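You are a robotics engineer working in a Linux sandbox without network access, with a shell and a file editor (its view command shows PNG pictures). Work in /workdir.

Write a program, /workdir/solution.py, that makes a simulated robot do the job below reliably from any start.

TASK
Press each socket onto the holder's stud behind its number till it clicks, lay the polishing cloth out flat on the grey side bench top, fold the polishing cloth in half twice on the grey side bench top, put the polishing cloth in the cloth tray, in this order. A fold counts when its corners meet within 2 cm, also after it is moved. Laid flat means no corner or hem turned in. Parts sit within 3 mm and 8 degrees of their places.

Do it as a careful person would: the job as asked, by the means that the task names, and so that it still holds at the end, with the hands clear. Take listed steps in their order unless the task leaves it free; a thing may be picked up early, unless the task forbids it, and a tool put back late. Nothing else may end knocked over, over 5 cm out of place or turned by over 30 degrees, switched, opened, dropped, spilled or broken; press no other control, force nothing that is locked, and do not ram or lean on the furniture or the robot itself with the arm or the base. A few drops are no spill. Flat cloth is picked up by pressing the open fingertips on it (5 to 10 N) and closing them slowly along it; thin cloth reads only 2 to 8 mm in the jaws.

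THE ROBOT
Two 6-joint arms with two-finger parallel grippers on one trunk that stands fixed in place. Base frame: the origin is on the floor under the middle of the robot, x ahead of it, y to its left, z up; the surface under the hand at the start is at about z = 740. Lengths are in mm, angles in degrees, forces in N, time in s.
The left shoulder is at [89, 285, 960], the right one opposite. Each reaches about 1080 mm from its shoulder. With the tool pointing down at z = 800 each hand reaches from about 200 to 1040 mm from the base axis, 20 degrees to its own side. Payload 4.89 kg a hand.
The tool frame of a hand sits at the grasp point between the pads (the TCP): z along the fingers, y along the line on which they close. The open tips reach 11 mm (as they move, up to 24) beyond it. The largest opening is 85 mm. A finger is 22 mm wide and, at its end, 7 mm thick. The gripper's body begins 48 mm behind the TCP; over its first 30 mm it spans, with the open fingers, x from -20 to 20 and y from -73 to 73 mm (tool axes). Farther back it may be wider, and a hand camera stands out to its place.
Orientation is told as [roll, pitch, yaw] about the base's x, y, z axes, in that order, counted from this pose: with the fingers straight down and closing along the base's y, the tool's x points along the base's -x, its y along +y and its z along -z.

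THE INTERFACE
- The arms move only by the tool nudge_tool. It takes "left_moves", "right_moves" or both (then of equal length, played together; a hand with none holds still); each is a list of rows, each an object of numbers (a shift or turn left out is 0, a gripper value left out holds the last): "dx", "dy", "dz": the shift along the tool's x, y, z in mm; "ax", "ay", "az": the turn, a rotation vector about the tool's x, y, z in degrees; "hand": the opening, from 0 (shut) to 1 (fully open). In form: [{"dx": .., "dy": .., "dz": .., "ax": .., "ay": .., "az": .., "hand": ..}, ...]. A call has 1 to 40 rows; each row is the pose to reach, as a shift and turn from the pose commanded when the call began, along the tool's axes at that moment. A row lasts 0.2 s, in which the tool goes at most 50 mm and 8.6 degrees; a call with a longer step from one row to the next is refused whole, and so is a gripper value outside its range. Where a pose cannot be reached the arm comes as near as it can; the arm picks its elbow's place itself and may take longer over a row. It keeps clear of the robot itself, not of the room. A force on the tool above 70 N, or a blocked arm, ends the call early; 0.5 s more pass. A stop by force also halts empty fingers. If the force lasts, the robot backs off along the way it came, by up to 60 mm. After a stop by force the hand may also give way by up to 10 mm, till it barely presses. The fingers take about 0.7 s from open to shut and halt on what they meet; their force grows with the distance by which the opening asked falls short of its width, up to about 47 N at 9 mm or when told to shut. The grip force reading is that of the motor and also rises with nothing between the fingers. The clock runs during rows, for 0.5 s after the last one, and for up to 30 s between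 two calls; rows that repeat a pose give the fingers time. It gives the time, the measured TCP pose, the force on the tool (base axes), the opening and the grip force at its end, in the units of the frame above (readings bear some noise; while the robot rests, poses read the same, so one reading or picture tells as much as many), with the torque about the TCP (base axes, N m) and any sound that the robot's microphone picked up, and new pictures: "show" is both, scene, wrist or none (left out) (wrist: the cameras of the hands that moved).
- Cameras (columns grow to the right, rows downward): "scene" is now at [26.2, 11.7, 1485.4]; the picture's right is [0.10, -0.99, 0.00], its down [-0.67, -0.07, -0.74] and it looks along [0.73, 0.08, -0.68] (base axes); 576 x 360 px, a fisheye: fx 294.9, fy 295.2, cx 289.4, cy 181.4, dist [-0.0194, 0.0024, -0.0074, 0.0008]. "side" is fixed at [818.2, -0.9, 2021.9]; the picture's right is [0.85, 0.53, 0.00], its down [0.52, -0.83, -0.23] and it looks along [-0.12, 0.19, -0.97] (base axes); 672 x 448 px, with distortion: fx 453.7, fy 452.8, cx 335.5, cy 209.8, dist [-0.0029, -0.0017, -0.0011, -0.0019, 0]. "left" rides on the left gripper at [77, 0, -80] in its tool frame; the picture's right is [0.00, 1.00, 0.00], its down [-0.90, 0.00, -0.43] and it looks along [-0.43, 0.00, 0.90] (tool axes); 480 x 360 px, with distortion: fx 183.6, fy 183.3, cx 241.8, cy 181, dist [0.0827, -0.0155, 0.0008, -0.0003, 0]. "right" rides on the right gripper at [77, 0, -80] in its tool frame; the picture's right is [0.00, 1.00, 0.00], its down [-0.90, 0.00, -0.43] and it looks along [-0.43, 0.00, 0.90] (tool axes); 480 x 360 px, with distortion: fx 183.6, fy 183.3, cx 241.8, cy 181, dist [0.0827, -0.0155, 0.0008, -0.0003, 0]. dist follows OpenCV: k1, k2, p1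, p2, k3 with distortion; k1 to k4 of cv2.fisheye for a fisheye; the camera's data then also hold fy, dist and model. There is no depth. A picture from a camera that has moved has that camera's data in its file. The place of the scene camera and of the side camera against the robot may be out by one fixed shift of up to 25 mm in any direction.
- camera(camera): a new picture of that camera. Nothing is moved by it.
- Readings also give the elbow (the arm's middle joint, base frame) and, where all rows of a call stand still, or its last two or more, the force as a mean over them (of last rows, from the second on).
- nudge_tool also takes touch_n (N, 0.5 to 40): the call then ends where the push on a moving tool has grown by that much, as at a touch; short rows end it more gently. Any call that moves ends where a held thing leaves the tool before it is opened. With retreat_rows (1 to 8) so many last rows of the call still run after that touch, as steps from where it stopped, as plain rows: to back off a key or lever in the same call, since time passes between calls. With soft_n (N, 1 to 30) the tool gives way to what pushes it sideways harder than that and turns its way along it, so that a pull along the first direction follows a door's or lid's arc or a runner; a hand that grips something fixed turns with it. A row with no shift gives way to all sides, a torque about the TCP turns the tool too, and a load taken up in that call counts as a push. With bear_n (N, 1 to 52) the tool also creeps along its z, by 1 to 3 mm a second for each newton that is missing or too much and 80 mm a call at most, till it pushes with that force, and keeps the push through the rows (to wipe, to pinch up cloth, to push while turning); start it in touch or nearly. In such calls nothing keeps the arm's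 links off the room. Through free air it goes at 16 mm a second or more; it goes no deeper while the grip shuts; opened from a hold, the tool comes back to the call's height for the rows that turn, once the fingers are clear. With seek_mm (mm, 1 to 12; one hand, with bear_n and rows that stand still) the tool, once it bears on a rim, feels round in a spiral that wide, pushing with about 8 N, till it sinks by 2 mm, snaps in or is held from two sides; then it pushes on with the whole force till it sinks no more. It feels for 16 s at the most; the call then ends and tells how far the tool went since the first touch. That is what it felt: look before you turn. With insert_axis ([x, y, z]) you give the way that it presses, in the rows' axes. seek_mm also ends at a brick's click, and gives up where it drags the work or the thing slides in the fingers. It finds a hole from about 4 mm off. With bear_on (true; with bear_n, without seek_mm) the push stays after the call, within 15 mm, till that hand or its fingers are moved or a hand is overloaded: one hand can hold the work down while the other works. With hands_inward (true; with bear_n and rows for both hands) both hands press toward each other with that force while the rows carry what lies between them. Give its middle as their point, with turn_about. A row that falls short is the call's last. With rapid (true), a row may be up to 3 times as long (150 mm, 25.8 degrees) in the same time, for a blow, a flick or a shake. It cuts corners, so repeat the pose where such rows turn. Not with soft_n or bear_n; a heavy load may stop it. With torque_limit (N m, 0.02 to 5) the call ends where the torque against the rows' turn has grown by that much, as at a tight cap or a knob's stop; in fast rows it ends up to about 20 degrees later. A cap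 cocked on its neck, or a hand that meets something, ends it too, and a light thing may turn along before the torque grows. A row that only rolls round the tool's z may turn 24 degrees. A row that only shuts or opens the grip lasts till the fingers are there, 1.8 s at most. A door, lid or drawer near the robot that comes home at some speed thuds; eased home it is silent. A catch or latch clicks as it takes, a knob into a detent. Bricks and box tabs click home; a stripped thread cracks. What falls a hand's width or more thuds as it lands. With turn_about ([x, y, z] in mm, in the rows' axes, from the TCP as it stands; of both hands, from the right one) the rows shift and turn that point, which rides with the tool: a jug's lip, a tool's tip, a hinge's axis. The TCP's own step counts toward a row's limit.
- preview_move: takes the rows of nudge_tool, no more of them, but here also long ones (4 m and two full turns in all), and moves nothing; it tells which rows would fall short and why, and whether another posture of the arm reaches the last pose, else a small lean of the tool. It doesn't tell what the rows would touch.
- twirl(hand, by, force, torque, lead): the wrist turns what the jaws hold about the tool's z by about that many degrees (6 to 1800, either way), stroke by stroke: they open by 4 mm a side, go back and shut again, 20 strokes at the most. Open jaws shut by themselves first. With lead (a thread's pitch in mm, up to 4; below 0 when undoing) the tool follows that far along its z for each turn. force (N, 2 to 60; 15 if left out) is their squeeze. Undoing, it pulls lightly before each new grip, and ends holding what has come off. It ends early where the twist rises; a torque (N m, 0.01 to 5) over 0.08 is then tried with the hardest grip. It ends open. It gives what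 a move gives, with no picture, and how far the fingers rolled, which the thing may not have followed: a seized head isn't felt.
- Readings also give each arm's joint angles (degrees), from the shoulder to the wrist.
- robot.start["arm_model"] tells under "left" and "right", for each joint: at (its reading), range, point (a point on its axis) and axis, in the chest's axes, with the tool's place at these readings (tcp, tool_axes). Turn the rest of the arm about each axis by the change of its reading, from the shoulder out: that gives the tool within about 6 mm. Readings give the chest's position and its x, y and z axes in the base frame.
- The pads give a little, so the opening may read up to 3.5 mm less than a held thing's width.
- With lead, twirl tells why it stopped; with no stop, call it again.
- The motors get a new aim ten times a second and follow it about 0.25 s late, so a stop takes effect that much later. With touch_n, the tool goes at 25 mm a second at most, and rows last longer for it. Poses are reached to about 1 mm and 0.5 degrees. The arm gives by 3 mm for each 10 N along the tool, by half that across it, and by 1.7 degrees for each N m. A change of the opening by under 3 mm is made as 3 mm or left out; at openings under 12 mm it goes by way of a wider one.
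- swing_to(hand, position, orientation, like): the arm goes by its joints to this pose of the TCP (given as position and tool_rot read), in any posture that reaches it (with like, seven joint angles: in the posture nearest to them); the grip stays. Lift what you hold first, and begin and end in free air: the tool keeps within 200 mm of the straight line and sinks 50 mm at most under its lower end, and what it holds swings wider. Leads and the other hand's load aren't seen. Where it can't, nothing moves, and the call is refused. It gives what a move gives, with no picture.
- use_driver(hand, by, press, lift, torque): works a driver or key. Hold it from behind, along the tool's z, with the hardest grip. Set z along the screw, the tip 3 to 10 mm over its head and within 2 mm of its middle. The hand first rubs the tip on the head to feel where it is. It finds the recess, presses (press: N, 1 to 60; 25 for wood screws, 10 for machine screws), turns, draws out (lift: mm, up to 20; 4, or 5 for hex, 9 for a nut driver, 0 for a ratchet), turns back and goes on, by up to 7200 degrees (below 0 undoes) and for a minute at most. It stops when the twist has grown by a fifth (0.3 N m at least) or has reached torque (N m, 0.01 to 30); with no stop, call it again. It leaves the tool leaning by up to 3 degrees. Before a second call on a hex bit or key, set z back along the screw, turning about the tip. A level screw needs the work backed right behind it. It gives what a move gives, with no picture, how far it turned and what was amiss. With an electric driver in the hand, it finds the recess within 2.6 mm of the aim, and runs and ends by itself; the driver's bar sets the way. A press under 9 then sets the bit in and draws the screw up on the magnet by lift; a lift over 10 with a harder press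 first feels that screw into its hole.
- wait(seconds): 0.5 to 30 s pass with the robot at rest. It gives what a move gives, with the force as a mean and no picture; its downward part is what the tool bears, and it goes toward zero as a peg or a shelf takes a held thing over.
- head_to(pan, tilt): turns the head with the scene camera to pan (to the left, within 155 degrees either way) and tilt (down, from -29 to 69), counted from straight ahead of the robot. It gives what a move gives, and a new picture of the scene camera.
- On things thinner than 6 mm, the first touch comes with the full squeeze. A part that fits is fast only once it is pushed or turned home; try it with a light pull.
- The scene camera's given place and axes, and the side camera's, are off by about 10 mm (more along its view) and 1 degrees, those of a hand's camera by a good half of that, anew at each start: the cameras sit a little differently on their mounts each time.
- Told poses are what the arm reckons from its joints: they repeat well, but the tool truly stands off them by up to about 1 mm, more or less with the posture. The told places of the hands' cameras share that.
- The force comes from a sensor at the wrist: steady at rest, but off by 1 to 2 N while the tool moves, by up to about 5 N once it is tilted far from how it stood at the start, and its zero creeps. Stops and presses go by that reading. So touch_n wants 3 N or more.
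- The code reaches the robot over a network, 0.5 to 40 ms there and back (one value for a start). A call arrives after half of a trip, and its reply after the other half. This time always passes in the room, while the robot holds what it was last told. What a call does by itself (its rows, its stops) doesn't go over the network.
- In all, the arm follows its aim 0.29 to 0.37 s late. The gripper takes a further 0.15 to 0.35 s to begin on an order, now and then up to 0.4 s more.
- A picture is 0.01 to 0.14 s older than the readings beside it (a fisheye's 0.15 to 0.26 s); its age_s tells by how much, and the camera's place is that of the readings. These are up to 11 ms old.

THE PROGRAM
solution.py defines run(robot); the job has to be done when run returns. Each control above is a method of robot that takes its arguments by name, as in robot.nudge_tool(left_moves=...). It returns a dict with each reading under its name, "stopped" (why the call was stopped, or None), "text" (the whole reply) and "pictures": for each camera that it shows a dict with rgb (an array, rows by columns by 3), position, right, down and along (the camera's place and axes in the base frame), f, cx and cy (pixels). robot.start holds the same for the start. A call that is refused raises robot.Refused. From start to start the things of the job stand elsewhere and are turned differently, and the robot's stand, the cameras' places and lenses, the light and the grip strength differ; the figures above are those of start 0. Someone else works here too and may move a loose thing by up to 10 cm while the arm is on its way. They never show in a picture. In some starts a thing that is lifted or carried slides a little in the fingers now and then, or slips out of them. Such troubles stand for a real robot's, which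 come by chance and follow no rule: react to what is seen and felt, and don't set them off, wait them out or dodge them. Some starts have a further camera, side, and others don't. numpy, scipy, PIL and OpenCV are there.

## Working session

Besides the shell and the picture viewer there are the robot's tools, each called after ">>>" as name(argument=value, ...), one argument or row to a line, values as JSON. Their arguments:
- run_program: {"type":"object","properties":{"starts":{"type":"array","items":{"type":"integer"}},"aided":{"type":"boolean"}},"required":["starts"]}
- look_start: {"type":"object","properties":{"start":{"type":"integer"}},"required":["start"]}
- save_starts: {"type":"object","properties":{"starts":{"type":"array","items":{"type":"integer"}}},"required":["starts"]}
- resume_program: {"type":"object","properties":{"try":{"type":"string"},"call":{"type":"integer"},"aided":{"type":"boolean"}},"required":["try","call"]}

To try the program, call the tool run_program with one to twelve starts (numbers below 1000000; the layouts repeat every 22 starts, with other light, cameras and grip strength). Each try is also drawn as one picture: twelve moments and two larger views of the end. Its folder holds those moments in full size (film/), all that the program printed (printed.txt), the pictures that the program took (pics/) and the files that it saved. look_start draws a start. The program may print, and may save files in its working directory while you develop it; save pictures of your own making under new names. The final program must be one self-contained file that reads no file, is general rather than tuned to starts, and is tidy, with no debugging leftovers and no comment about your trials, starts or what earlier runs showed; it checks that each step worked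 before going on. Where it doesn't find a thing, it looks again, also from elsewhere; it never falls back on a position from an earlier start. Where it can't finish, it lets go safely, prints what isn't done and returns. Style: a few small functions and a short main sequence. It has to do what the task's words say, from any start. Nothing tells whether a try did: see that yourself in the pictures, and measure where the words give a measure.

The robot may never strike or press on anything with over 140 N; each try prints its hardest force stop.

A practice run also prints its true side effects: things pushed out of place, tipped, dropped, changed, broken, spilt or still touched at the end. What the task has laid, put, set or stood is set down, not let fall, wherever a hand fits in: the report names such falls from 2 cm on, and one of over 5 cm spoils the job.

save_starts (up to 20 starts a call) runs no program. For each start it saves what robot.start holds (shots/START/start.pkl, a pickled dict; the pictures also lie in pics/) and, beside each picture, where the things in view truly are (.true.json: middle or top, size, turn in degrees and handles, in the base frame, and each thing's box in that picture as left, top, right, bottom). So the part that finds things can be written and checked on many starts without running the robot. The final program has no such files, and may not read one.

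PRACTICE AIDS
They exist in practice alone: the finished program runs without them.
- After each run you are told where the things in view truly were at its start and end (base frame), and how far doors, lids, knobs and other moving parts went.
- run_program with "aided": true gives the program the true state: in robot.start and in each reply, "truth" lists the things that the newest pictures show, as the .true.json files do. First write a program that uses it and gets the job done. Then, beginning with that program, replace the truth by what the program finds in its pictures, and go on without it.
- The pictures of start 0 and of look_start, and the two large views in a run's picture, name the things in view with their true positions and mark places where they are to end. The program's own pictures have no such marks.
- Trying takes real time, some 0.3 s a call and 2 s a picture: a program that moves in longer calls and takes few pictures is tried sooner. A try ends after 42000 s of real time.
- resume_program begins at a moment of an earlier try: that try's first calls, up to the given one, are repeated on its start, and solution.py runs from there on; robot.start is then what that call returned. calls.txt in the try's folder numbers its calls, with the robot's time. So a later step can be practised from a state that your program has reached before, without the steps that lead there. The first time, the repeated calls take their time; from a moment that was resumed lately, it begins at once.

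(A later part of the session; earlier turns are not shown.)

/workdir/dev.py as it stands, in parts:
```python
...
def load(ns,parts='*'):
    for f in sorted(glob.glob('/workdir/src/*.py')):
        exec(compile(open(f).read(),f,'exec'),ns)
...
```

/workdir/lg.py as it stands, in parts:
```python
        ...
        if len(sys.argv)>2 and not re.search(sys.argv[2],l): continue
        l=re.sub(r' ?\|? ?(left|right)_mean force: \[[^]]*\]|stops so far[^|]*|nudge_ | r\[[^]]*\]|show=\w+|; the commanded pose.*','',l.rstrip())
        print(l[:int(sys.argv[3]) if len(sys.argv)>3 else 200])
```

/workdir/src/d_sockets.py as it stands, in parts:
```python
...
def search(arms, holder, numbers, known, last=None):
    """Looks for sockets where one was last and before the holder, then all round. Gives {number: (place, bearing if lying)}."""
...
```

>>> run_program(
  starts=[24,26,27,29,31,32,34,35,39,40],
  aided=true,
)

```text
start 24: the program ran to its end; ended at 998 s after 492 calls; force stops 0; side effects: none; picture: runs/049_start24/film.png
truly, at the start (base frame, mm): ten millimetre socket middle [620.0, 499.0, 763.0], turned -90.0 degrees; eleven millimetre socket middle [680.0, 475.0, 763.0], turned -53.0 degrees; twelve millimetre socket middle [620.0, 353.0, 763.0], turned -16.0 degrees; thirteen millimetre socket middle [680.0, 378.0, 763.0], turned 21.0 degrees; fourteen millimetre socket middle [680.0, 572.0, 763.0], turned 58.0 degrees; fifteen millimetre socket middle [620.0, 402.0, 763.0], turned 95.0 degrees; seventeen millimetre socket middle [680.0, 426.0, 763.0], turned 132.0 degrees; nineteen millimetre socket middle [620.0, 450.0, 763.0], turned 169.0 degrees; twenty-one millimetre socket middle [680.0, 523.0, 763.0], turned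 -154.0 degrees; twenty-two millimetre socket middle [620.0, 547.0, 763.0], turned -117.0 degrees; twenty-four millimetre socket middle [680.0, 329.0, 763.0], turned -80.0 degrees; polishing cloth middle [742.0, 70.0, 763.0], its own corners [[759.0, 188.0, 741.0], [739.0, 68.0, 741.0], [687.0, -33.0, 779.0], [702.0, 130.0, 750.0]], 20% lying open; grey side bench top top [863.0, 145.0, 740.0], turned -90.0 degrees; cloth tray inside top [733.0, -155.0, 744.0], turned -94.0 degrees; draining pan middle [650.0, 450.0, 746.0], turned -90.0 degrees; cloth tray middle [733.0, -155.0, 757.0], turned -94.0 degrees
truly, at the end (base frame, mm): ten millimetre socket middle [847.0, 542.0, 771.0], turned -101.0 degrees; eleven millimetre socket middle [838.0, 501.0, 771.0], turned -69.0 degrees; twelve millimetre socket middle [828.0, 460.0, 771.0], turned -27.0 degrees; thirteen millimetre socket middle [819.0, 419.0, 771.0], turned 10.0 degrees; fourteen millimetre socket middle [809.0, 379.0, 771.0], turned 45.0 degrees; fifteen millimetre socket middle [800.0, 338.0, 771.0], turned 87.0 degrees; seventeen millimetre socket middle [786.0, 553.0, 771.0], turned 114.0 degrees; nineteen millimetre socket middle [775.0, 504.0, 771.0], turned 151.0 degrees; twenty-one millimetre socket middle [763.0, 454.0, 771.0], turned -177.0 degrees; twenty-two millimetre socket middle [752.0, 404.0, 771.0], turned -136.0 degrees; twenty-four millimetre socket middle [740.0, 355.0, 771.0], turned -97.0 degrees; polishing cloth middle [741.0, -151.0, 748.0], its own corners [[830.0, -84.0, 752.0], [830.0, -82.0, 751.0], [831.0, -82.0, 745.0], [827.0, -83.0, 754.0]], 27% lying open; grey side bench top top [863.0, 145.0, 740.0], turned -90.0 degrees; cloth tray inside top [733.0, -155.0, 744.0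], turned -94.0 degrees; draining pan middle [635.0, 456.0, 746.0], turned -95.0 degrees; cloth tray middle [733.0, -155.0, 757.0], turned -94.0 degrees

start 26: the program ran to its end; ended at 376 s after 226 calls; force stops 1, the hardest at 70 N; side effects: none; picture: runs/049_start26/film.png
truly, at the start (base frame, mm): ten millimetre socket middle [620.0, 449.0, 763.0], turned -90.0 degrees; eleven millimetre socket middle [680.0, 425.0, 763.0], turned -53.0 degrees; twelve millimetre socket middle [620.0, 303.0, 763.0], turned -16.0 degrees; thirteen millimetre socket middle [680.0, 328.0, 763.0], turned 21.0 degrees; fourteen millimetre socket middle [680.0, 522.0, 763.0], turned 58.0 degrees; fifteen millimetre socket middle [620.0, 352.0, 763.0], turned 95.0 degrees; seventeen millimetre socket middle [680.0, 376.0, 763.0], turned 132.0 degrees; nineteen millimetre socket middle [620.0, 400.0, 763.0], turned 169.0 degrees; twenty-one millimetre socket middle [680.0, 473.0, 763.0], turned -154.0 degrees; twenty-two millimetre socket middle [620.0, 497.0, 763.0], turned -117.0 degrees; twenty-four millimetre socket middle [680.0, 279.0, 763.0], turned -80.0 degrees; polishing cloth middle [750.0, 8.0, 760.0], its own corners [[759.0, 138.0, 741.0], [740.0, 18.0, 741.0], [692.0, -115.0, 741.0], [739.0, -96.0, 752.0]], 20% lying open; grey side bench top top [863.0, 95.0, 740.0], turned -90.0 degrees; cloth tray inside top [718.0, -279.0, 744.0], turned -80.0 degrees; draining pan middle [650.0, 400.0, 746.0], turned -90.0 degrees; socket holder middle [820.0, 375.0, 751.0], turned -90.0 degrees
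truly, at the end (base frame, mm): ten millimetre socket middle [847.0, 467.0, 771.0], turned -104.0 degrees; eleven millimetre socket middle [837.0, 426.0, 771.0], turned -67.0 degrees; twelve millimetre socket middle [827.0, 385.0, 771.0], turned -28.0 degrees; thirteen millimetre socket middle [817.0, 344.0, 771.0], turned 5.0 degrees; fourteen millimetre socket middle [807.0, 304.0, 771.0], turned 40.0 degrees; fifteen millimetre socket middle [602.0, 359.0, 763.0], turned 90.0 degrees; seventeen millimetre socket middle [786.0, 479.0, 771.0], turned 118.0 degrees; nineteen millimetre socket middle [606.0, 407.0, 763.0], turned 164.0 degrees; twenty-one millimetre socket middle [762.0, 379.0, 771.0], turned -167.0 degrees; twenty-two millimetre socket middle [614.0, 504.0, 763.0], turned -122.0 degrees; twenty-four millimetre socket middle [673.0, 285.0, 767.0], turned -79.0 degrees; polishing cloth middle [750.0, 8.0, 760.0], its own corners [[759.0, 138.0, 741.0], [740.0, 18.0, 741.0], [692.0, -115.0, 741.0], [739.0, -96.0, 752.0]], 20% lying open; grey side bench top top [863.0, 95.0, 740.0], turned -90.0 degrees; cloth tray inside top [718.0, -279.0, 744.0], turned -80.0 degrees; green work shorts middle [1051.0, 34.0, 770.0], its own corners (two of the hem, then the upper outer ends) [[1002.0, 43.0, 741.0], [1006.0, -68.0, 741.0], [1124.0, -89.0, 744.0], [1148.0, 52.0, 743.0]], the middle of its top edge [1074.0, -46.0, 741.0], 19% lying open; cloth tray middle [718.0, -279.0, 757.0], turned -80.0 degrees
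Not done: the sockets and the cloth, as it found no way there; nothing moved.

start 27: the program ran to its end; ended at 1016 s after 513 calls; force stops 1, the hardest at 70 N; side effects: none; picture: runs/049_start27/film.png
truly, at the start (base frame, mm): ten millimetre socket middle [670.0, 499.0, 763.0], turned -90.0 degrees; eleven millimetre socket middle [730.0, 475.0, 763.0], turned -53.0 degrees; twelve millimetre socket middle [670.0, 353.0, 763.0], turned -16.0 degrees; thirteen millimetre socket middle [730.0, 378.0, 763.0], turned 21.0 degrees; fourteen millimetre socket middle [730.0, 572.0, 763.0], turned 58.0 degrees; fifteen millimetre socket middle [670.0, 402.0, 763.0], turned 95.0 degrees; seventeen millimetre socket middle [730.0, 426.0, 763.0], turned 132.0 degrees; nineteen millimetre socket middle [670.0, 450.0, 763.0], turned 169.0 degrees; twenty-one millimetre socket middle [730.0, 523.0, 763.0], turned -154.0 degrees; twenty-two millimetre socket middle [670.0, 547.0, 763.0], turned -117.0 degrees; twenty-four millimetre socket middle [730.0, 329.0, 763.0], turned -80.0 degrees; polishing cloth middle [800.0, 58.0, 760.0], its own corners [[809.0, 188.0, 741.0], [790.0, 68.0, 741.0], [742.0, -65.0, 741.0], [789.0, -46.0, 752.0]], 20% lying open; grey side bench top top [913.0, 145.0, 740.0], turned -90.0 degrees; cloth tray inside top [765.0, -205.0, 744.0], turned -98.0 degrees; draining pan middle [700.0, 450.0, 746.0], turned -90.0 degrees; cloth tray middle [765.0, -205.0, 757.0], turned -98.0 degrees
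truly, at the end (base frame, mm): ten millimetre socket middle [909.0, 529.0, 771.0], turned -80.0 degrees; eleven millimetre socket middle [909.0, 487.0, 771.0], turned -53.0 degrees; twelve millimetre socket middle [909.0, 445.0, 771.0], turned -8.0 degrees; thirteen millimetre socket middle [909.0, 403.0, 771.0], turned 21.0 degrees; fourteen millimetre socket middle [909.0, 361.0, 771.0], turned 10.0 degrees; fifteen millimetre socket middle [909.0, 319.0, 771.0], turned 105.0 degrees; seventeen millimetre socket middle [847.0, 527.0, 771.0], turned 144.0 degrees; nineteen millimetre socket middle [847.0, 475.0, 771.0], turned 179.0 degrees; twenty-one millimetre socket middle [847.0, 424.0, 771.0], turned -144.0 degrees; twenty-two millimetre socket middle [847.0, 373.0, 771.0], turned 34.0 degrees; twenty-four millimetre socket middle [847.0, 322.0, 771.0], turned -71.0 degrees; polishing cloth middle [768.0, -195.0, 748.0], its own corners [[860.0, -126.0, 745.0], [852.0, -133.0, 757.0], [861.0, -136.0, 750.0], [861.0, -131.0, 746.0]], 27% lying open; grey side bench top top [913.0, 145.0, 740.0], turned -90.0 degrees; cloth tray inside top [764.0, -201.0, 744.0], turned -98.0 degrees; draining pan middle [669.0, 455.0, 746.0], turned -80.0 degrees; cloth tray middle [764.0, -201.0, 757.0], turned -98.0 degrees

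start 29: the program ran to its end; ended at 885 s after 457 calls; force stops 1, the hardest at 70 N; side effects: none; picture: runs/049_start29/film.png
truly, at the start (base frame, mm): ten millimetre socket middle [620.0, 449.0, 763.0], turned -90.0 degrees; eleven millimetre socket middle [680.0, 425.0, 763.0], turned -53.0 degrees; twelve millimetre socket middle [620.0, 303.0, 763.0], turned -16.0 degrees; thirteen millimetre socket middle [680.0, 328.0, 763.0], turned 21.0 degrees; fourteen millimetre socket middle [680.0, 522.0, 763.0], turned 58.0 degrees; fifteen millimetre socket middle [620.0, 352.0, 763.0], turned 95.0 degrees; seventeen millimetre socket middle [680.0, 376.0, 763.0], turned 132.0 degrees; nineteen millimetre socket middle [620.0, 400.0, 763.0], turned 169.0 degrees; twenty-one millimetre socket middle [680.0, 473.0, 763.0], turned -154.0 degrees; twenty-two millimetre socket middle [620.0, 497.0, 763.0], turned -117.0 degrees; twenty-four millimetre socket middle [680.0, 279.0, 763.0], turned -80.0 degrees; polishing cloth middle [750.0, 8.0, 760.0], its own corners [[759.0, 138.0, 741.0], [740.0, 18.0, 741.0], [692.0, -115.0, 741.0], [739.0, -96.0, 752.0]], 20% lying open; grey side bench top top [863.0, 95.0, 740.0], turned -90.0 degrees; cloth tray inside top [722.0, -279.0, 744.0], turned -103.0 degrees; draining pan middle [650.0, 400.0, 746.0], turned -90.0 degrees; cloth tray middle [722.0, -279.0, 757.0], turned -103.0 degrees
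truly, at the end (base frame, mm): ten millimetre socket middle [823.0, 491.0, 771.0], turned -82.0 degrees; eleven millimetre socket middle [828.0, 450.0, 771.0], turned -45.0 degrees; twelve millimetre socket middle [834.0, 408.0, 771.0], turned -7.0 degrees; thirteen millimetre socket middle [840.0, 366.0, 771.0], turned 25.0 degrees; fourteen millimetre socket middle [845.0, 325.0, 771.0], turned 66.0 degrees; fifteen millimetre socket middle [851.0, 283.0, 771.0], turned 104.0 degrees; seventeen millimetre socket middle [762.0, 480.0, 771.0], turned 139.0 degrees; nineteen millimetre socket middle [769.0, 429.0, 771.0], turned 177.0 degrees; twenty-one millimetre socket middle [775.0, 379.0, 771.0], turned -140.0 degrees; twenty-two millimetre socket middle [782.0, 328.0, 771.0], turned -110.0 degrees; twenty-four millimetre socket middle [789.0, 278.0, 771.0], turned -72.0 degrees; polishing cloth middle [736.0, -263.0, 748.0], its own corners [[841.0, -215.0, 745.0], [831.0, -211.0, 754.0], [836.0, -218.0, 750.0], [840.0, -217.0, 747.0]], 26% lying open; grey side bench top top [863.0, 95.0, 740.0], turned -90.0 degrees; cloth tray inside top [724.0, -273.0, 744.0], turned -104.0 degrees; draining pan middle [649.0, 399.0, 746.0], turned -90.0 degrees; cloth tray middle [724.0, -273.0, 757.0], turned -104.0 degrees

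start 31: the program ran to its end; ended at 1125 s after 543 calls; force stops 0; side effects: none; picture: runs/049_start31/film.png
truly, at the start (base frame, mm): ten millimetre socket middle [620.0, 399.0, 763.0], turned -90.0 degrees; eleven millimetre socket middle [680.0, 375.0, 763.0], turned -53.0 degrees; twelve millimetre socket middle [620.0, 253.0, 763.0], turned -16.0 degrees; thirteen millimetre socket middle [680.0, 278.0, 763.0], turned 21.0 degrees; fourteen millimetre socket middle [680.0, 472.0, 763.0], turned 58.0 degrees; fifteen millimetre socket middle [620.0, 302.0, 763.0], turned 95.0 degrees; seventeen millimetre socket middle [680.0, 326.0, 763.0], turned 132.0 degrees; nineteen millimetre socket middle [620.0, 350.0, 763.0], turned 169.0 degrees; twenty-one millimetre socket middle [680.0, 423.0, 763.0], turned -154.0 degrees; twenty-two millimetre socket middle [620.0, 447.0, 763.0], turned -117.0 degrees; twenty-four millimetre socket middle [680.0, 229.0, 763.0], turned -80.0 degrees; polishing cloth middle [740.0, -29.0, 763.0], its own corners [[759.0, 88.0, 741.0], [738.0, -32.0, 741.0], [682.0, -153.0, 762.0], [704.0, 32.0, 745.0]], 22% lying open; grey side bench top top [863.0, 45.0, 740.0], turned -90.0 degrees; cloth tray inside top [712.0, -270.0, 744.0], turned -64.0 degrees; draining pan middle [650.0, 350.0, 746.0], turned -90.0 degrees; cloth tray middle [712.0, -270.0, 757.0], turned -64.0 degrees
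truly, at the end (base frame, mm): ten millimetre socket middle [857.0, 427.0, 771.0], turned -91.0 degrees; eleven millimetre socket middle [856.0, 385.0, 771.0], turned -54.0 degrees; twelve millimetre socket middle [856.0, 343.0, 771.0], turned -16.0 degrees; thirteen millimetre socket middle [855.0, 301.0, 771.0], turned 17.0 degrees; fourteen millimetre socket middle [854.0, 259.0, 771.0], turned 58.0 degrees; fifteen millimetre socket middle [854.0, 217.0, 771.0], turned 95.0 degrees; seventeen millimetre socket middle [795.0, 425.0, 771.0], turned 131.0 degrees; nineteen millimetre socket middle [794.0, 374.0, 771.0], turned 168.0 degrees; twenty-one millimetre socket middle [793.0, 323.0, 771.0], turned -153.0 degrees; twenty-two millimetre socket middle [793.0, 272.0, 771.0], turned -68.0 degrees; twenty-four millimetre socket middle [792.0, 221.0, 771.0], turned -80.0 degrees; polishing cloth middle [710.0, -257.0, 748.0], its own corners [[753.0, -151.0, 747.0], [751.0, -156.0, 752.0], [744.0, -157.0, 752.0], [750.0, -152.0, 745.0]], 26% lying open; grey side bench top top [863.0, 45.0, 740.0], turned -90.0 degrees; cloth tray inside top [711.0, -265.0, 744.0], turned -64.0 degrees; draining pan middle [650.0, 350.0, 746.0], turned -90.0 degrees; cloth tray middle [711.0, -265.0, 757.0], turned -64.0 degrees

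start 32: the program ran to its end; ended at 86 s after 68 calls; force stops 0; side effects: none; picture: runs/049_start32/film.png
truly, at the start (base frame, mm): ten millimetre socket middle [570.0, 449.0, 763.0], turned -90.0 degrees; eleven millimetre socket middle [630.0, 425.0, 763.0], turned -53.0 degrees; twelve millimetre socket middle [570.0, 304.0, 763.0], turned -16.0 degrees; thirteen millimetre socket middle [630.0, 328.0, 763.0], turned 21.0 degrees; fourteen millimetre socket middle [630.0, 522.0, 763.0], turned 58.0 degrees; fifteen millimetre socket middle [570.0, 352.0, 763.0], turned 95.0 degrees; seventeen millimetre socket middle [630.0, 376.0, 763.0], turned 132.0 degrees; nineteen millimetre socket middle [570.0, 401.0, 763.0], turned 169.0 degrees; twenty-one millimetre socket middle [630.0, 473.0, 763.0], turned -154.0 degrees; twenty-two millimetre socket middle [570.0, 498.0, 763.0], turned -117.0 degrees; twenty-four millimetre socket middle [630.0, 279.0, 763.0], turned -80.0 degrees; polishing cloth middle [703.0, 9.0, 763.0], its own corners [[708.0, 139.0, 741.0], [690.0, 18.0, 741.0], [652.0, -111.0, 745.0], [698.0, -96.0, 783.0]], 19% lying open; grey side bench top top [813.0, 95.0, 740.0], turned -90.0 degrees; cloth tray inside top [683.0, -226.0, 744.0], turned -68.0 degrees; draining pan middle [600.0, 400.0, 746.0], turned -90.0 degrees; cloth tray middle [683.0, -226.0, 757.0], turned -68.0 degrees
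truly, at the end (base frame, mm): ten millimetre socket middle [570.0, 449.0, 763.0], turned -90.0 degrees; eleven millimetre socket middle [630.0, 425.0, 763.0], turned -53.0 degrees; twelve millimetre socket middle [570.0, 304.0, 763.0], turned -16.0 degrees; thirteen millimetre socket middle [630.0, 328.0, 763.0], turned 21.0 degrees; fourteen millimetre socket middle [630.0, 522.0, 763.0], turned 58.0 degrees; fifteen millimetre socket middle [570.0, 352.0, 763.0], turned 95.0 degrees; seventeen millimetre socket middle [630.0, 376.0, 763.0], turned 132.0 degrees; nineteen millimetre socket middle [570.0, 401.0, 763.0], turned 169.0 degrees; twenty-one millimetre socket middle [630.0, 473.0, 763.0], turned -154.0 degrees; twenty-two millimetre socket middle [570.0, 498.0, 763.0], turned -117.0 degrees; twenty-four millimetre socket middle [630.0, 279.0, 763.0], turned -80.0 degrees; polishing cloth middle [703.0, 9.0, 763.0], its own corners [[708.0, 139.0, 741.0], [690.0, 18.0, 741.0], [652.0, -111.0, 745.0], [698.0, -96.0, 783.0]], 19% lying open; grey side bench top top [813.0, 95.0, 740.0], turned -90.0 degrees; cloth tray inside top [683.0, -226.0, 744.0], turned -68.0 degrees; green work shorts middle [1001.0, 34.0, 770.0], its own corners (two of the hem, then the upper outer ends) [[952.0, 43.0, 741.0], [956.0, -68.0, 741.0], [1074.0, -89.0, 744.0], [1098.0, 52.0, 743.0]], the middle of its top edge [1024.0, -46.0, 741.0], 19% lying open; socket holder middle [770.0, 375.0, 751.0], turned -90.0 degrees
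Not done: the sockets and the cloth, as it found no way there; nothing moved.

start 34: the program ran to its end; ended at 632 s after 490 calls; force stops 0; side effects: none; picture: runs/049_start34/film.png
truly, at the start (base frame, mm): ten millimetre socket middle [620.0, 399.0, 763.0], turned -90.0 degrees; eleven millimetre socket middle [680.0, 375.0, 763.0], turned -53.0 degrees; twelve millimetre socket middle [620.0, 253.0, 763.0], turned -16.0 degrees; thirteen millimetre socket middle [680.0, 278.0, 763.0], turned 21.0 degrees; fourteen millimetre socket middle [680.0, 472.0, 763.0], turned 58.0 degrees; fifteen millimetre socket middle [620.0, 302.0, 763.0], turned 95.0 degrees; seventeen millimetre socket middle [680.0, 326.0, 763.0], turned 132.0 degrees; nineteen millimetre socket middle [620.0, 350.0, 763.0], turned 169.0 degrees; twenty-one millimetre socket middle [680.0, 423.0, 763.0], turned -154.0 degrees; twenty-two millimetre socket middle [620.0, 447.0, 763.0], turned -117.0 degrees; twenty-four millimetre socket middle [680.0, 229.0, 763.0], turned -80.0 degrees; polishing cloth middle [759.0, -40.0, 765.0], its own corners [[755.0, 91.0, 741.0], [740.0, -32.0, 741.0], [697.0, -152.0, 745.0], [843.0, -76.0, 741.0]], 23% lying open; grey side bench top top [863.0, 45.0, 740.0], turned -90.0 degrees; cloth tray inside top [726.0, -227.0, 744.0], turned -92.0 degrees; draining pan middle [650.0, 350.0, 746.0], turned -90.0 degrees; cloth tray middle [726.0, -227.0, 757.0], turned -92.0 degrees
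truly, at the end (base frame, mm): ten millimetre socket middle [854.0, 429.0, 771.0], turned -61.0 degrees; eleven millimetre socket middle [854.0, 387.0, 771.0], turned -53.0 degrees; twelve millimetre socket middle [854.0, 345.0, 771.0], turned -15.0 degrees; thirteen millimetre socket middle [854.0, 303.0, 771.0], turned 22.0 degrees; fourteen millimetre socket middle [853.0, 261.0, 771.0], turned 57.0 degrees; fifteen millimetre socket middle [853.0, 219.0, 771.0], turned 96.0 degrees; seventeen millimetre socket middle [792.0, 426.0, 771.0], turned 132.0 degrees; nineteen millimetre socket middle [792.0, 375.0, 771.0], turned 168.0 degrees; twenty-one millimetre socket middle [734.0, 248.0, 763.0], turned -171.0 degrees; twenty-two millimetre socket middle [791.0, 273.0, 771.0], turned -117.0 degrees; twenty-four millimetre socket middle [791.0, 222.0, 771.0], turned -79.0 degrees; polishing cloth middle [759.0, -40.0, 765.0], its own corners [[755.0, 91.0, 741.0], [740.0, -32.0, 741.0], [697.0, -152.0, 745.0], [843.0, -76.0, 741.0]], 23% lying open; grey side bench top top [863.0, 45.0, 740.0], turned -90.0 degrees; cloth tray inside top [726.0, -227.0, 744.0], turned -92.0 degrees; socket holder middle [814.0, 324.0, 751.0], turned -90.0 degrees; draining pan middle [682.0, 313.0, 746.0], turned -90.0 degrees
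Not done: the sockets and the cloth, as sockets [21] are not on their studs.

start 35: the program ran to its end; ended at 1055 s after 573 calls; force stops 0; side effects: none; picture: runs/049_start35/film.png
truly, at the start (base frame, mm): ten millimetre socket middle [620.0, 399.0, 763.0], turned -90.0 degrees; eleven millimetre socket middle [680.0, 375.0, 763.0], turned -53.0 degrees; twelve millimetre socket middle [620.0, 253.0, 763.0], turned -16.0 degrees; thirteen millimetre socket middle [680.0, 278.0, 763.0], turned 21.0 degrees; fourteen millimetre socket middle [680.0, 472.0, 763.0], turned 58.0 degrees; fifteen millimetre socket middle [620.0, 302.0, 763.0], turned 95.0 degrees; seventeen millimetre socket middle [680.0, 326.0, 763.0], turned 132.0 degrees; nineteen millimetre socket middle [620.0, 350.0, 763.0], turned 169.0 degrees; twenty-one millimetre socket middle [680.0, 423.0, 763.0], turned -154.0 degrees; twenty-two millimetre socket middle [620.0, 447.0, 763.0], turned -117.0 degrees; twenty-four millimetre socket middle [680.0, 229.0, 763.0], turned -80.0 degrees; polishing cloth middle [742.0, -32.0, 763.0], its own corners [[759.0, 88.0, 741.0], [738.0, -32.0, 741.0], [693.0, -145.0, 769.0], [685.0, 11.0, 774.0]], 20% lying open; grey side bench top top [863.0, 45.0, 740.0], turned -90.0 degrees; cloth tray inside top [705.0, -267.0, 744.0], turned -100.0 degrees; draining pan middle [650.0, 350.0, 746.0], turned -90.0 degrees; socket holder middle [820.0, 325.0, 751.0], turned -90.0 degrees
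truly, at the end (base frame, mm): ten millimetre socket middle [859.0, 428.0, 771.0], turned -90.0 degrees; eleven millimetre socket middle [858.0, 386.0, 771.0], turned -54.0 degrees; twelve millimetre socket middle [858.0, 344.0, 771.0], turned -15.0 degrees; thirteen millimetre socket middle [857.0, 302.0, 771.0], turned 19.0 degrees; fourteen millimetre socket middle [856.0, 260.0, 771.0], turned 57.0 degrees; fifteen millimetre socket middle [856.0, 218.0, 771.0], turned 95.0 degrees; seventeen millimetre socket middle [797.0, 426.0, 771.0], turned 131.0 degrees; nineteen millimetre socket middle [797.0, 375.0, 771.0], turned 168.0 degrees; twenty-one millimetre socket middle [795.0, 324.0, 771.0], turned -155.0 degrees; twenty-two millimetre socket middle [794.0, 273.0, 771.0], turned 172.0 degrees; twenty-four millimetre socket middle [794.0, 222.0, 771.0], turned -81.0 degrees; polishing cloth middle [706.0, -254.0, 748.0], its own corners [[800.0, -190.0, 746.0], [797.0, -186.0, 745.0], [792.0, -189.0, 753.0], [797.0, -191.0, 748.0]], 26% lying open; grey side bench top top [863.0, 45.0, 740.0], turned -90.0 degrees; cloth tray inside top [704.0, -261.0, 744.0], turned -99.0 degrees; draining pan middle [650.0, 350.0, 746.0], turned -90.0 degrees; cloth tray middle [704.0, -261.0, 757.0], turned -99.0 degrees

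start 39: the program ran to its end; ended at 1088 s after 544 calls; force stops 1, the hardest at 70 N; side effects: none; picture: runs/049_start39/film.png
truly, at the start (base frame, mm): ten millimetre socket middle [620.0, 449.0, 763.0], turned -90.0 degrees; eleven millimetre socket middle [680.0, 425.0, 763.0], turned -53.0 degrees; twelve millimetre socket middle [620.0, 303.0, 763.0], turned -16.0 degrees; thirteen millimetre socket middle [680.0, 328.0, 763.0], turned 21.0 degrees; fourteen millimetre socket middle [680.0, 522.0, 763.0], turned 58.0 degrees; fifteen millimetre socket middle [620.0, 352.0, 763.0], turned 95.0 degrees; seventeen millimetre socket middle [680.0, 376.0, 763.0], turned 132.0 degrees; nineteen millimetre socket middle [620.0, 400.0, 763.0], turned 169.0 degrees; twenty-one millimetre socket middle [680.0, 473.0, 763.0], turned -154.0 degrees; twenty-two millimetre socket middle [620.0, 497.0, 763.0], turned -117.0 degrees; twenty-four millimetre socket middle [680.0, 279.0, 763.0], turned -80.0 degrees; polishing cloth middle [750.0, 8.0, 760.0], its own corners [[759.0, 138.0, 741.0], [740.0, 18.0, 741.0], [692.0, -115.0, 741.0], [739.0, -96.0, 752.0]], 20% lying open; grey side bench top top [863.0, 95.0, 740.0], turned -90.0 degrees; cloth tray inside top [704.0, -253.0, 744.0], turned -89.0 degrees; cloth tray middle [704.0, -253.0, 757.0], turned -89.0 degrees; draining pan middle [650.0, 400.0, 746.0], turned -90.0 degrees
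truly, at the end (base frame, mm): ten millimetre socket middle [857.0, 481.0, 772.0], turned -91.0 degrees; eleven millimetre socket middle [857.0, 438.0, 771.0], turned -53.0 degrees; twelve millimetre socket middle [856.0, 396.0, 771.0], turned -16.0 degrees; thirteen millimetre socket middle [856.0, 355.0, 772.0], turned 22.0 degrees; fourteen millimetre socket middle [856.0, 312.0, 771.0], turned 57.0 degrees; fifteen millimetre socket middle [856.0, 270.0, 771.0], turned 96.0 degrees; seventeen millimetre socket middle [795.0, 478.0, 771.0], turned -161.0 degrees; nineteen millimetre socket middle [795.0, 427.0, 771.0], turned 169.0 degrees; twenty-one millimetre socket middle [794.0, 376.0, 771.0], turned -154.0 degrees; twenty-two millimetre socket middle [794.0, 325.0, 771.0], turned -117.0 degrees; twenty-four millimetre socket middle [794.0, 274.0, 771.0], turned -80.0 degrees; polishing cloth middle [710.0, -238.0, 747.0], its own corners [[794.0, -164.0, 749.0], [795.0, -162.0, 748.0], [794.0, -160.0, 745.0], [785.0, -163.0, 752.0]], 26% lying open; grey side bench top top [863.0, 95.0, 740.0], turned -90.0 degrees; cloth tray inside top [706.0, -242.0, 744.0], turned -90.0 degrees; draining pan middle [649.0, 400.0, 746.0], turned -90.0 degrees; cloth tray middle [706.0, -242.0, 757.0], turned -90.0 degrees

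start 40: the program ran to its end; ended at 1225 s after 591 calls; force stops 0; side effects: none; picture: runs/049_start40/film.png
truly, at the start (base frame, mm): ten millimetre socket middle [620.0, 399.0, 763.0], turned -90.0 degrees; eleven millimetre socket middle [680.0, 375.0, 763.0], turned -53.0 degrees; twelve millimetre socket middle [620.0, 253.0, 763.0], turned -16.0 degrees; thirteen millimetre socket middle [680.0, 278.0, 763.0], turned 21.0 degrees; fourteen millimetre socket middle [680.0, 472.0, 763.0], turned 58.0 degrees; fifteen millimetre socket middle [620.0, 302.0, 763.0], turned 95.0 degrees; seventeen millimetre socket middle [680.0, 326.0, 763.0], turned 132.0 degrees; nineteen millimetre socket middle [620.0, 350.0, 763.0], turned 169.0 degrees; twenty-one millimetre socket middle [680.0, 423.0, 763.0], turned -154.0 degrees; twenty-two millimetre socket middle [620.0, 447.0, 763.0], turned -117.0 degrees; twenty-four millimetre socket middle [680.0, 229.0, 763.0], turned -80.0 degrees; polishing cloth middle [750.0, -42.0, 760.0], its own corners [[759.0, 88.0, 741.0], [740.0, -32.0, 741.0], [692.0, -165.0, 741.0], [739.0, -146.0, 752.0]], 20% lying open; grey side bench top top [863.0, 45.0, 740.0], turned -90.0 degrees; cloth tray inside top [683.0, -312.0, 744.0], turned -95.0 degrees; cloth tray middle [683.0, -312.0, 757.0], turned -95.0 degrees; draining pan middle [650.0, 350.0, 746.0], turned -90.0 degrees
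truly, at the end (base frame, mm): ten millimetre socket middle [835.0, 444.0, 771.0], turned -87.0 degrees; eleven millimetre socket middle [837.0, 402.0, 771.0], turned -55.0 degrees; twelve millimetre socket middle [839.0, 360.0, 771.0], turned -12.0 degrees; thirteen millimetre socket middle [841.0, 318.0, 771.0], turned 21.0 degrees; fourteen millimetre socket middle [843.0, 276.0, 771.0], turned 61.0 degrees; fifteen millimetre socket middle [846.0, 234.0, 771.0], turned 98.0 degrees; seventeen millimetre socket middle [773.0, 438.0, 771.0], turned 134.0 degrees; nineteen millimetre socket middle [776.0, 387.0, 771.0], turned 172.0 degrees; twenty-one millimetre socket middle [778.0, 336.0, 771.0], turned -147.0 degrees; twenty-two millimetre socket middle [781.0, 285.0, 771.0], turned -114.0 degrees; twenty-four millimetre socket middle [783.0, 234.0, 771.0], turned -77.0 degrees; polishing cloth middle [688.0, -298.0, 747.0], its own corners [[773.0, -234.0, 750.0], [780.0, -237.0, 747.0], [781.0, -236.0, 746.0], [777.0, -233.0, 745.0]], 26% lying open; grey side bench top top [863.0, 45.0, 740.0], turned -90.0 degrees; cloth tray inside top [684.0, -308.0, 744.0], turned -95.0 degrees; draining pan middle [650.0, 350.0, 746.0], turned -90.0 degrees; cloth tray middle [684.0, -308.0, 757.0], turned -95.0 degrees
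```

```bash
cd /workdir && for s in 26 32; do echo "== $s"; tail -14 runs/049_start$s/log.txt | cut -c1-330; done; cat sl.py | head -30
```

```text
== 26
#212 camera look t=None (1s) camera=left 
#213 nudge_ travel t=366.8 (1s) L[688.2,501.6,847.9] r[0,28,-90] F[-0.3,0.5,0.8] g60.0/0 stops so far: 1, the hardest at 70 N
#214 camera look t=None (0s) camera=left 
#215 nudge_ travel t=368.4 (1s) L[688.5,372.1,848.3] r[0,28,-90] F[0.3,1.7,0.7] g60.0/0 stops so far: 1, the hardest at 70 N
#216 camera look t=None (0s) camera=left 
#217 nudge_ travel t=369.9 (1s) L[688.9,241.5,847.7] r[0,28,-90] F[-0.4,1.6,0.5] g60.0/0 stops so far: 1, the hardest at 70 N
#218 camera look t=None (0s) camera=left 
#219 nudge_ travel t=371.6 (1s) L[689.3,111.5,847.8] r[0,28,-90] F[0.1,1.3,0.2] g60.0/0 stops so far: 1, the hardest at 70 N
#220 camera look t=None (1s) camera=left 
#221 nudge_ travel t=373.1 (1s) L[689.9,-18.6,847.2] r[0,28,-90] F[0.4,0.8,0.3] g60.0/0 stops so far: 1, the hardest at 70 N
#222 camera look t=None (0s) camera=left 
#223 nudge_ travel t=374.5 (1s) L[790.5,-16.8,847.3] r[0,28,-90] F[-0.1,1.7,1.1] g60.0/0 left hand out of reach, approached as far as the arm can: row 3 (row 3: joint 3 at its end (1 is at the shoulder); short by 29.0 mm and 0.0 degrees) | stops so far: 1, the hardest at 70 N
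#224 nudge_ travel t=375.4 (1s) L[791.6,-16.6,847.2] r[0,28,-90] F[0.0,0.8,0.2] g60.0/0 left hand out of reach, approached as far as the arm can: row 1 (row 1: joint 3 at its end (1 is at the shoulder); short by 28.0 mm and 0.0 degrees) | stops so far: 1, the hardest at 70 N
#225 nudge_ travel t=376.3 (1s) L[791.6,-16.6,847.4] r[0,28,-90] F[0.3,0.8,0.4] g60.0/0 stops so far: 1, the hardest at 70 N
== 32
#54 camera look t=None (1s) camera=left 
#55 nudge_ travel t=75.6 (1s) L[770.0,374.8,847.2] r[0,28,-90] F[-0.3,-1.5,-0.7] g60.3/0 
#56 camera look t=None (0s) camera=left 
#57 nudge_ travel t=77.0 (1s) L[771.0,504.9,846.7] r[0,28,-90] F[-1.0,-1.3,-0.9] g60.3/0 
#58 camera look t=None (0s) camera=left 
#59 nudge_ travel t=78.4 (1s) L[890.9,504.1,846.5] r[0,28,-90] F[-0.1,-1.1,-0.8] g60.3/0 
#60 camera look t=None (0s) camera=left 
#61 nudge_ travel t=80.0 (1s) L[890.4,374.2,847.4] r[0,28,-90] F[0.2,-1.0,-1.0] g60.3/0 
#62 camera look t=None (1s) camera=left 
#63 nudge_ travel t=81.4 (1s) L[889.5,243.7,847.5] r[0,28,-90] F[-0.8,-1.5,-0.7] g60.3/0 
#64 camera look t=None (0s) camera=left 
#65 nudge_ travel t=83.5 (1s) L[888.3,136.8,847.6] r[0,28,-90] F[-0.2,-0.6,-0.9] g60.3/0 left hand out of reach, approached as far as the arm can: row 3 (row 3: joint 3 at its end (1 is at the shoulder); short by 22.0 mm and 0.0 degrees)
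#66 nudge_ travel t=85.1 (1s) L[887.4,133.2,847.7] r[0,28,-90] F[-0.4,-1.0,-0.9] g60.3/0 left hand out of reach, approached as far as the arm can: row 1 (row 1: joint 3 at its end (1 is at the shoulder); short by 19.0 mm and 0.0 degrees)
#67 nudge_ travel t=85.9 (1s) L[887.4,133.2,847.7] r[0,28,-90] F[-0.2,-1.0,-0.7] g60.3/0 
import sys,re,glob
for d in sorted(glob.glob('runs/'+sys.argv[1]+'*')):
    print('==',d,open(d+'/printed.txt').read()[-200:].strip()); out=''
    for l in open(d+'/log.txt'):
        l=l.strip().replace(', ',',')
        if re.match(sys.argv[2] if len(sys.argv)>2 else 'NEXT|TAKE|HELD|PROBE|PRESS|TOP|LYING|SEEN|BACK',l): out+=('\n' if l.startswith('NEXT') else ' ')+l.replace(' None','').replace('NEXT ','')
        elif re.search('passed its|left the|leant|blocked|pop|thud',l): out+=' !'+' '.join(l.split()[0:3:2])+re.search('passed its.{15}|left the|leant|blocked|pop|thud',l).group(0)
    print(out)
```

```bash
cd /workdir && python sl.py 049_start32; python sl.py 049_start26; python sl.py 049_start34 | cut -c1-420
```

```text
== runs/049_start32 Not done: the sockets and the cloth, as it found no way there; nothing moved.
 SEEN 10 58.4 [758.0,272.1,790.4] SEEN 10 89.4 [710.2,478.1,755.4] 270
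== runs/049_start26 Not done: the sockets and the cloth, as it found no way there; nothing moved.

11 [680.4,424.5,782.1] TAKE [680.3,424.4,782.1] [680.4,424.6,782.1] 98.4 99.0 0 HELD [0.0,0.3,0.0] 5 PROBE [-1.1,-0.7,-4.5] True TOP40 True 0.1
13 [679.8,327.4,782.1] TAKE [679.9,327.4,782.1] [680.4,327.5,782.1] 99.0 97.7 0 HELD [-0.1,-0.1,-0.0] 6 PROBE [1.8,-0.5,-3.2] True TOP40 True 0.2
14 [680.5,521.2,782.1] TAKE [680.2,521.2,782.1] [680.2,521.5,782.1] 99.2 97.3 0 HELD [-0.3,0.2,-0.1] 9 PROBE [-3.1,-1.4,-3.5] True !#84 press_toppassed its limit at 70 N  TOP40 True 1.4
15 [680.2,521.2,782.1] TAKE [676.1,515.8,778.1] [676.6,529.2,778.1] 0.0 0.1 0
10 [620.0,448.6,782.1] TAKE [620.0,448.6,782.1] [620.3,448.9,782.1] 99.3 99.5 0 HELD [-0.2,-0.4,-0.1] 5 PROBE [0.9,-0.6,-3.5] True TOP40 True 0.2
12 [619.9,303.3,782.1] TAKE [620.1,303.3,782.1] [620.3,303.3,782.1] 99.6 97.5 0 HELD [-0.4,0.1,-0.2] 5 PROBE [-0.5,-1.2,-7.7] True
17 [680.3,375.9,782.1] TAKE [680.3,375.8,782.1] [680.1,376.0,782.1] 97.6 97.0 0 HELD [0.2,0.1,0.1] 5 PROBE [-4.6,-1.2,-1.8] True TOP40 True 0.3
21 [679.8,472.8,782.1] TAKE [680.3,472.9,782.1] [680.3,473.1,782.1] 99.3 97.8 0 HELD [-0.0,-0.0,-0.0] 5 PROBE [0.7,-0.2,-4.7] True TOP40 True 0.3
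24 [680.0,279.0,782.1] TAKE [680.0,279.0,782.1] [680.2,279.1,782.1] 97.9 96.9 0 HELD [0.4,0.1,0.2] 7 PROBE [1.9,2.1,-3.4] False BACK 31.6 SEEN 24 57.5 [667.1,284.3,782.1] SEEN 24 94.7 [715.2,282.5,760.1] 348
== runs/049_start34 Not done: the sockets and the cloth, as sockets [21] are not on their studs.

11 [680.4,375.2,782.6] TAKE [680.5,375.3,782.6] [680.4,374.9,782.6] 99.8 99.0 0 HELD [0.3,-0.3,0.2] 6 PROBE [-2.4,0.0,-1.4] True TOP40 True 0.0
13 [680.2,278.2,782.6] TAKE [680.5,278.3,782.6] [680.8,278.2,782.6] 98.1 98.4 0 HELD [-0.2,0.1,-0.1] 7 PROBE [-2.5,-1.1,-3.3] True TOP40 True 0.1
14 [680.1,472.0,782.6] TAKE [680.4,472.4,782.6] [680.6,472.1,782.6] 99.2 99.3 0 HELD [-0.3,-0.1,-0.1] 6 PROBE [-3.0,0.1,-2.1] True TOP40 True 0.0
15 [680.4,472.4,782.6] TAKE [686.1,472.1,782.6] [676.5,480.0,782.6] 0.0 0.1 0
10 [620.5,398.9,782.6] TAKE [620.3,399.6,782.6] [620.4,399.2,782.6] 98.8 99.2 -30 HELD [0.1,0.2,0.1] 6 PROBE [-3.7,-0.7,-3.1] True TOP40 True 0.0
12 [620.9,253.9,782.6] TAKE [620.7,254.0,782.6] [620.9,253.8,782.6] 99.4 98.6 0 HELD [-0.1,0.1,-0.1] 6 PROBE [-0.4,-0.9,-3.6] True TOP40 True -0.1
17 [680.6,326.5,782.6] TAKE [680.6,326.7,782.6] [680.4,326.7,782.6] 99.5 96.7 0 HELD [0.3,0.2,0.1] 6 PROBE [-1.0,-2.2,-4.0] True TOP40 True 0.1
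24 [680.3,229.7,782.6] TAKE [680.6,229.7,782.6] [680.4,229.4,782.6] 98.4 96.5 0 HELD [-0.2,0.3,-0.1] 7 PROBE [-0.5,-0.1,-3.0] True TOP40 True 0.3
21 [649.6,422.8,782.6] TAKE [649.8,422.9,782.6] [649.9,423.0,782.6] 41.4 95.0 30
19 [620.1,350.6,782.6] TAKE [620.5,351.0,782.6] [620.5,350.9,782.6] 98.1 98.3 0 HELD [-0.2,0.5,-0.1] 5 PROBE [0.1,0.1,-3.0] True TOP40 True 0.1
22 [620.4,447.3,782.6] TAKE [617.1,449.3,778.6] [621.1,447.5,778.6] 0.0 98.1 45
15 [620.3,302.6,782.6] TAKE [620.5,302.4,782.6] [620.7,302.4,782.6] 98.3 99.2 0 HELD [0.0,0.2,0.0] 6 PROBE [0.6,-0.9,-3.8] True TOP40 True 0.0
21 [649.8,423.0,782.6] TAKE [649.8,423.5,782.6] [649.9,423.3,782.6] 40.3 88.3 30
21 [649.5,423.3,782.6] TAKE [649.6,422.9,782.6] [649.8,423.1,782.6] 36.1 83.8 30
21 [649.4,422.9,782.6] TAKE [649.8,423.1,782.6] [650.1,423.2,782.6] 41.7 87.3 30
22 [620.6,447.6,782.6] TAKE [616.2,451.0,778.6] [621.0,447.3,778.6] 0.0 96.0 45
22 [620.1,447.8,782.6] TAKE [616.7,451.5,778.6] [621.1,447.5,778.6] 0.0 98.8 45
22 [620.2,447.8,782.6] TAKE [615.0,452.1,782.6] [620.8,448.1,782.6] 0.0 94.3 45
21 [649.6,422.8,782.6] TAKE [649.7,422.9,782.6] [649.8,423.2,782.6] 36.1 84.2 30
21 [649.6,423.1,782.6] TAKE [649.6,423.6,782.6] [649.7,423.2,782.6] 38.2 95.2 30
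21 [649.8,422.9,782.6] TAKE [649.5,423.9,782.6] [649.9,423.3,782.6] 0.0 96.8 30
22 [620.8,447.5,782.6] TAKE [616.1,452.1,778.6] [620.8,447.4,778.6] 0.0 97.3 45
22 [620.5,448.0,782.6] TAKE [616.5,451.7,778.6] [620.8,447.4,778.6] 0.0 94.8 45
22 [620.5,447.7,782.6] TAKE [615.3,451.5,778.6] [620.9,447.4,778.6] 0.0 96.5 45
21 [649.4,423.1,782.6] TAKE [649.7,423.4,782.6] [649.7,423.2,782.6] 40.6 94.9 30
21 [649.5,423.0,782.6] TAKE [649.9,423.0,782.6] [649.8,423.3,782.6] 40.8 94.3 30
22 [620.5,447.4,782.6] TAKE [620.4,447.9,782.6] [620.6,447.8,782.6] 99.1 98.9 0 HELD [-0.2,0.1,-0.1] 6 PROBE [1.2,-3.7,-5.1] True TOP40 True 0.2
```

```bash
cd /workdir && cat > hp.py <<'E'
# hp.py RUN : when holder / pan / sockets moved, from the truth in the saved pictures
import sys,glob,pickle,re,numpy as np
for d in sorted(glob.glob('runs/'+sys.argv[1]+'*')):
    last={}; out=[]
    for f in sorted(glob.glob(d+'/p*.pkl')):
        for t in pickle.load(open(f,'rb'))['truth'] or []:
            if re.search(sys.argv[2] if len(sys.argv)>2 else 'holder|pan',t['name']) and 'centre' in t:
                p=np.append(t['centre'][:2],t['yaw'])
                if t['name'] in last and abs(p-last[t['name']]).max()>2.5: out.append(f"#{f.split('/p')[-1][:3]} {t['name'][:6]}{(p-last[t['name']]).round().astype(int).tolist()}".replace(', ',',')); last[t['name']]=p
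                last.setdefault(t['name'],p)
    print(d[9:],' '.join(out))
E
python hp.py 049; python hp.py 049_start34 'twenty-one'; tail -12 runs/049_start34/log.txt | cut -c1-200
```

```text
start24 #087 socket[-3,-2,0] #142 draini[-14,6,-5] #142 socket[-33,26,-13]
start26 #156 socket[-2,-3,0] #192 draini[-15,4,-5] #192 socket[-35,2,-14]
start27 #082 draini[-30,5,10]
start29 #218 socket[-10,1,4] #266 socket[-13,6,4]
start31 #087 socket[-5,0,-2]
start32 
start34 #068 socket[-3,0,0] #160 socket[-3,-1,0] #481 draini[32,-37,0]
start35 #099 socket[-3,-1,0]
start39 #064 socket[-4,1,0]
start40 #047 socket[-16,3,6] #132 socket[-3,-1,0] #187 socket[-2,10,-4]
start34 #032 twenty[-31,0,0] #479 twenty[2,-5,0] #481 twenty[83,-170,-17]
HELD [-0.2, 0.1, -0.1] 6
#482 nudge_ carry t=614.6 (4s) L[790.4,274.6,802.0] r[0,28,-90] F[-0.8,-0.9,-0.2] g29.6/43 
#483 nudge_ feel_for_stud t=616.2 (4s) L[790.6,274.9,796.5] r[0,28,-90] F[-0.2,-1.1,1.7] g29.6/42 touch_n=4 stopped in row 5 (left hand): the force on the tool changed by as much as was asked; the com
#484 nudge_ feel_for_stud t=623.2 (22s) L[791.8,271.2,791.4] r[0,28,-90] F[-0.5,-0.7,3.0] g29.6/43 bear_n=15 seek_mm=4 insert_axis=[-0.4663866403398912, 0.0, 0.8845809752150839] the left tool went sin
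PROBE [1.2, -3.7, -5.1] True
#485 nudge_ let_go t=624.5 (2s) L[791.8,271.3,791.4] r[0,28,-90] F[-0.2,-0.7,1.4] g41.2/0 
#486 nudge_ let_go t=625.7 (1s) L[791.7,271.1,855.8] r[0,28,-90] F[-0.5,-1.3,0.7] g41.2/0 
#487 nudge_ press_top t=627.0 (1s) L[791.2,272.3,866.0] r[0,28,-90] F[-0.6,-1.3,0.4] g18.1/0 
#488 nudge_ press_top t=627.9 (1s) L[791.8,272.2,838.3] r[0,28,-90] F[-0.3,-1.4,1.0] g18.1/0 
#489 nudge_ press_top t=630.7 (4s) L[793.6,271.3,816.7] r[0,28,-90] F[1.0,-1.2,3.8] g9.1/1 touch_n=40 heard: snap | stopped in row 11 (left hand): the force on the tool changed by as much as was asked
TOP40 True 0.2
#490 nudge_ press_top t=631.8 (1s) L[790.1,272.7,870.4] r[0,28,-90] F[-0.8,-0.7,0.6] g17.7/0 
```

```bash
cd /workdir && sed -n '/^#12[0-9] /,/^#142 /p' runs/049_start24/log.txt | tail -32 | grep -v camera | sed -E 's/ r\[[^]]*\]//; s/nudge_ //; s/insert_axis=\[[^]]*\]//; s/; the commanded pose.*//' | cut -c1-330; echo; sed -n '/^#17[5-9] /,/^#198 /p' runs/049_start26/log.txt | grep -v camera | sed -E 's/ r\[[^]]*\]//; s/nudge_ //; s/insert_axis=\[[^]]*\]//; s/; the commanded pose.*//; s/stops so far.*//' | cut -c1-330
```

```text
#120 press_top t=208.7 (1s) L[856.6,442.4,866.9] F[0.0,-2.1,-0.5] g7.2/0 
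#121 press_top t=209.5 (1s) L[857.1,442.5,839.5] F[0.1,-2.4,0.4] g7.2/0 
#122 press_top t=212.4 (3s) L[858.5,442.4,816.6] F[-1.0,-1.6,5.2] g6.8/0 touch_n=40 heard: snap | stopped in row 11 (left hand): the force on the tool changed by as much as was asked
TOP40 True -0.5
#123 press_top t=213.5 (1s) L[855.9,443.1,870.1] F[0.2,-2.4,-0.1] g7.2/0 
NEXT 15 [619.9, 401.5, 783.0] None
#124 travel t=215.7 (1s) L[548.5,396.3,837.9] F[0.2,-2.4,0.4] g34.0/0 
#126 travel t=217.0 (1s) L[618.4,396.8,837.8] F[-0.1,-2.1,0.8] g34.0/0 
TAKE [619.7, 401.5, 783.0] [619.9, 401.5, 783.0] 99.1 98.1 0
#128 grip_at t=218.6 (1s) L[618.3,396.5,814.6] F[-0.1,-2.6,1.1] g34.0/0 
#129 grip_at t=220.8 (1s) L[618.7,396.5,779.3] F[-0.1,-1.2,0.8] g34.0/0 touch_n=6 
#130 grip_at t=222.2 (2s) L[618.7,396.5,779.3] F[-0.3,-1.6,0.6] g22.1/48 
#132 carry t=225.1 (3s) L[736.1,312.2,803.5] F[0.3,-1.5,0.0] g22.1/48 
HELD [0.1, 0.5, 0.1] 8
#134 carry t=227.5 (3s) L[856.4,312.8,803.1] F[-0.8,-2.5,-0.4] g21.6/48 
#135 feel_for_stud t=229.4 (3s) L[857.4,312.8,795.3] F[1.0,-2.9,0.6] g21.6/47 touch_n=4 stopped in row 7 (left hand): the force on the tool changed by as much as was asked
#136 feel_for_stud t=246.6 (31s) L[859.0,313.2,791.3] F[-2.3,-0.3,8.6] g21.6/48 bear_n=15 seek_mm=4  the left tool went since the first touch: [2.0, 0.8, -3.8]
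PROBE [1.6, 0.4, -4.0] False
BACK 21.6
#137 carry t=249.9 (7s) L[621.2,396.4,799.3] F[0.4,-2.7,-1.1] g21.6/48 
#138 set_down t=252.4 (4s) L[621.0,396.8,779.8] F[0.2,-2.1,1.4] g21.6/48 touch_n=4 stopped in row 10 (left hand): the force on the tool changed by as much as was asked
#139 let_go t=253.7 (2s) L[621.0,396.8,779.8] F[0.2,-2.3,1.2] g33.6/0 
#140 let_go t=254.9 (1s) L[621.1,395.9,845.3] F[-0.2,-2.3,0.2] g33.6/0 
#141 travel t=256.4 (1s) L[576.0,305.4,848.1] F[1.0,-1.2,0.7] g60.4/0 

#176 travel t=288.8 (1s) L[679.2,272.7,837.0] F[0.0,0.9,-0.3] g44.4/0 
TAKE [680.0, 279.0, 782.1] [680.2, 279.1, 782.1] 97.9 96.9 0
#178 grip_at t=290.3 (1s) L[679.0,272.8,814.0] F[0.2,0.9,0.9] g44.4/0 
#179 grip_at t=292.6 (2s) L[679.7,272.8,778.5] F[0.2,0.5,0.5] g44.4/0 touch_n=6 
#180 grip_at t=294.1 (3s) L[679.7,272.8,778.5] F[0.1,0.3,1.2] g31.6/50 
#182 carry t=296.0 (3s) L[737.3,262.7,802.6] F[0.2,0.3,-1.2] g31.6/50 
HELD [0.4, 0.1, 0.2] 7
#184 carry t=297.9 (3s) L[796.0,262.8,802.4] F[0.3,0.5,-1.3] g31.6/50 
#185 feel_for_stud t=299.8 (4s) L[796.2,263.3,794.0] F[1.0,1.0,-1.4] g31.6/50 touch_n=4 
#186 feel_for_stud t=317.1 (41s) L[798.1,265.4,790.6] F[6.0,-5.0,3.2] g31.6/50 bear_n=15 seek_mm=4  the left tool went since the first touch: [1.8, 2.2, -3.2] | 
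PROBE [1.9, 2.1, -3.4] False
BACK 31.6
#187 carry t=319.2 (7s) L[677.3,275.5,801.7] F[0.4,0.6,-0.9] g31.6/50 
#188 set_down t=321.6 (3s) L[677.3,275.7,785.4] F[0.0,1.1,-1.0] g31.6/50 touch_n=4 
#189 let_go t=322.9 (2s) L[677.5,275.5,786.4] F[-0.8,1.3,0.4] g43.2/1 
#190 let_go t=324.2 (1s) L[677.2,275.5,851.7] F[0.5,1.3,-0.5] g42.8/0 
#191 travel t=325.7 (1s) L[632.3,185.7,847.2] F[0.0,1.5,0.4] g60.0/0 
#193 travel t=327.2 (1s) L[722.3,256.1,848.1] F[-0.1,1.1,0.5] g60.0/0 
#195 travel t=328.7 (1s) L[599.2,202.2,847.4] F[0.5,0.7,0.6] g60.0/0 
#197 travel t=330.2 (1s) L[699.6,282.3,847.9] F[-0.4,0.5,-0.2] g60.0/0 
```

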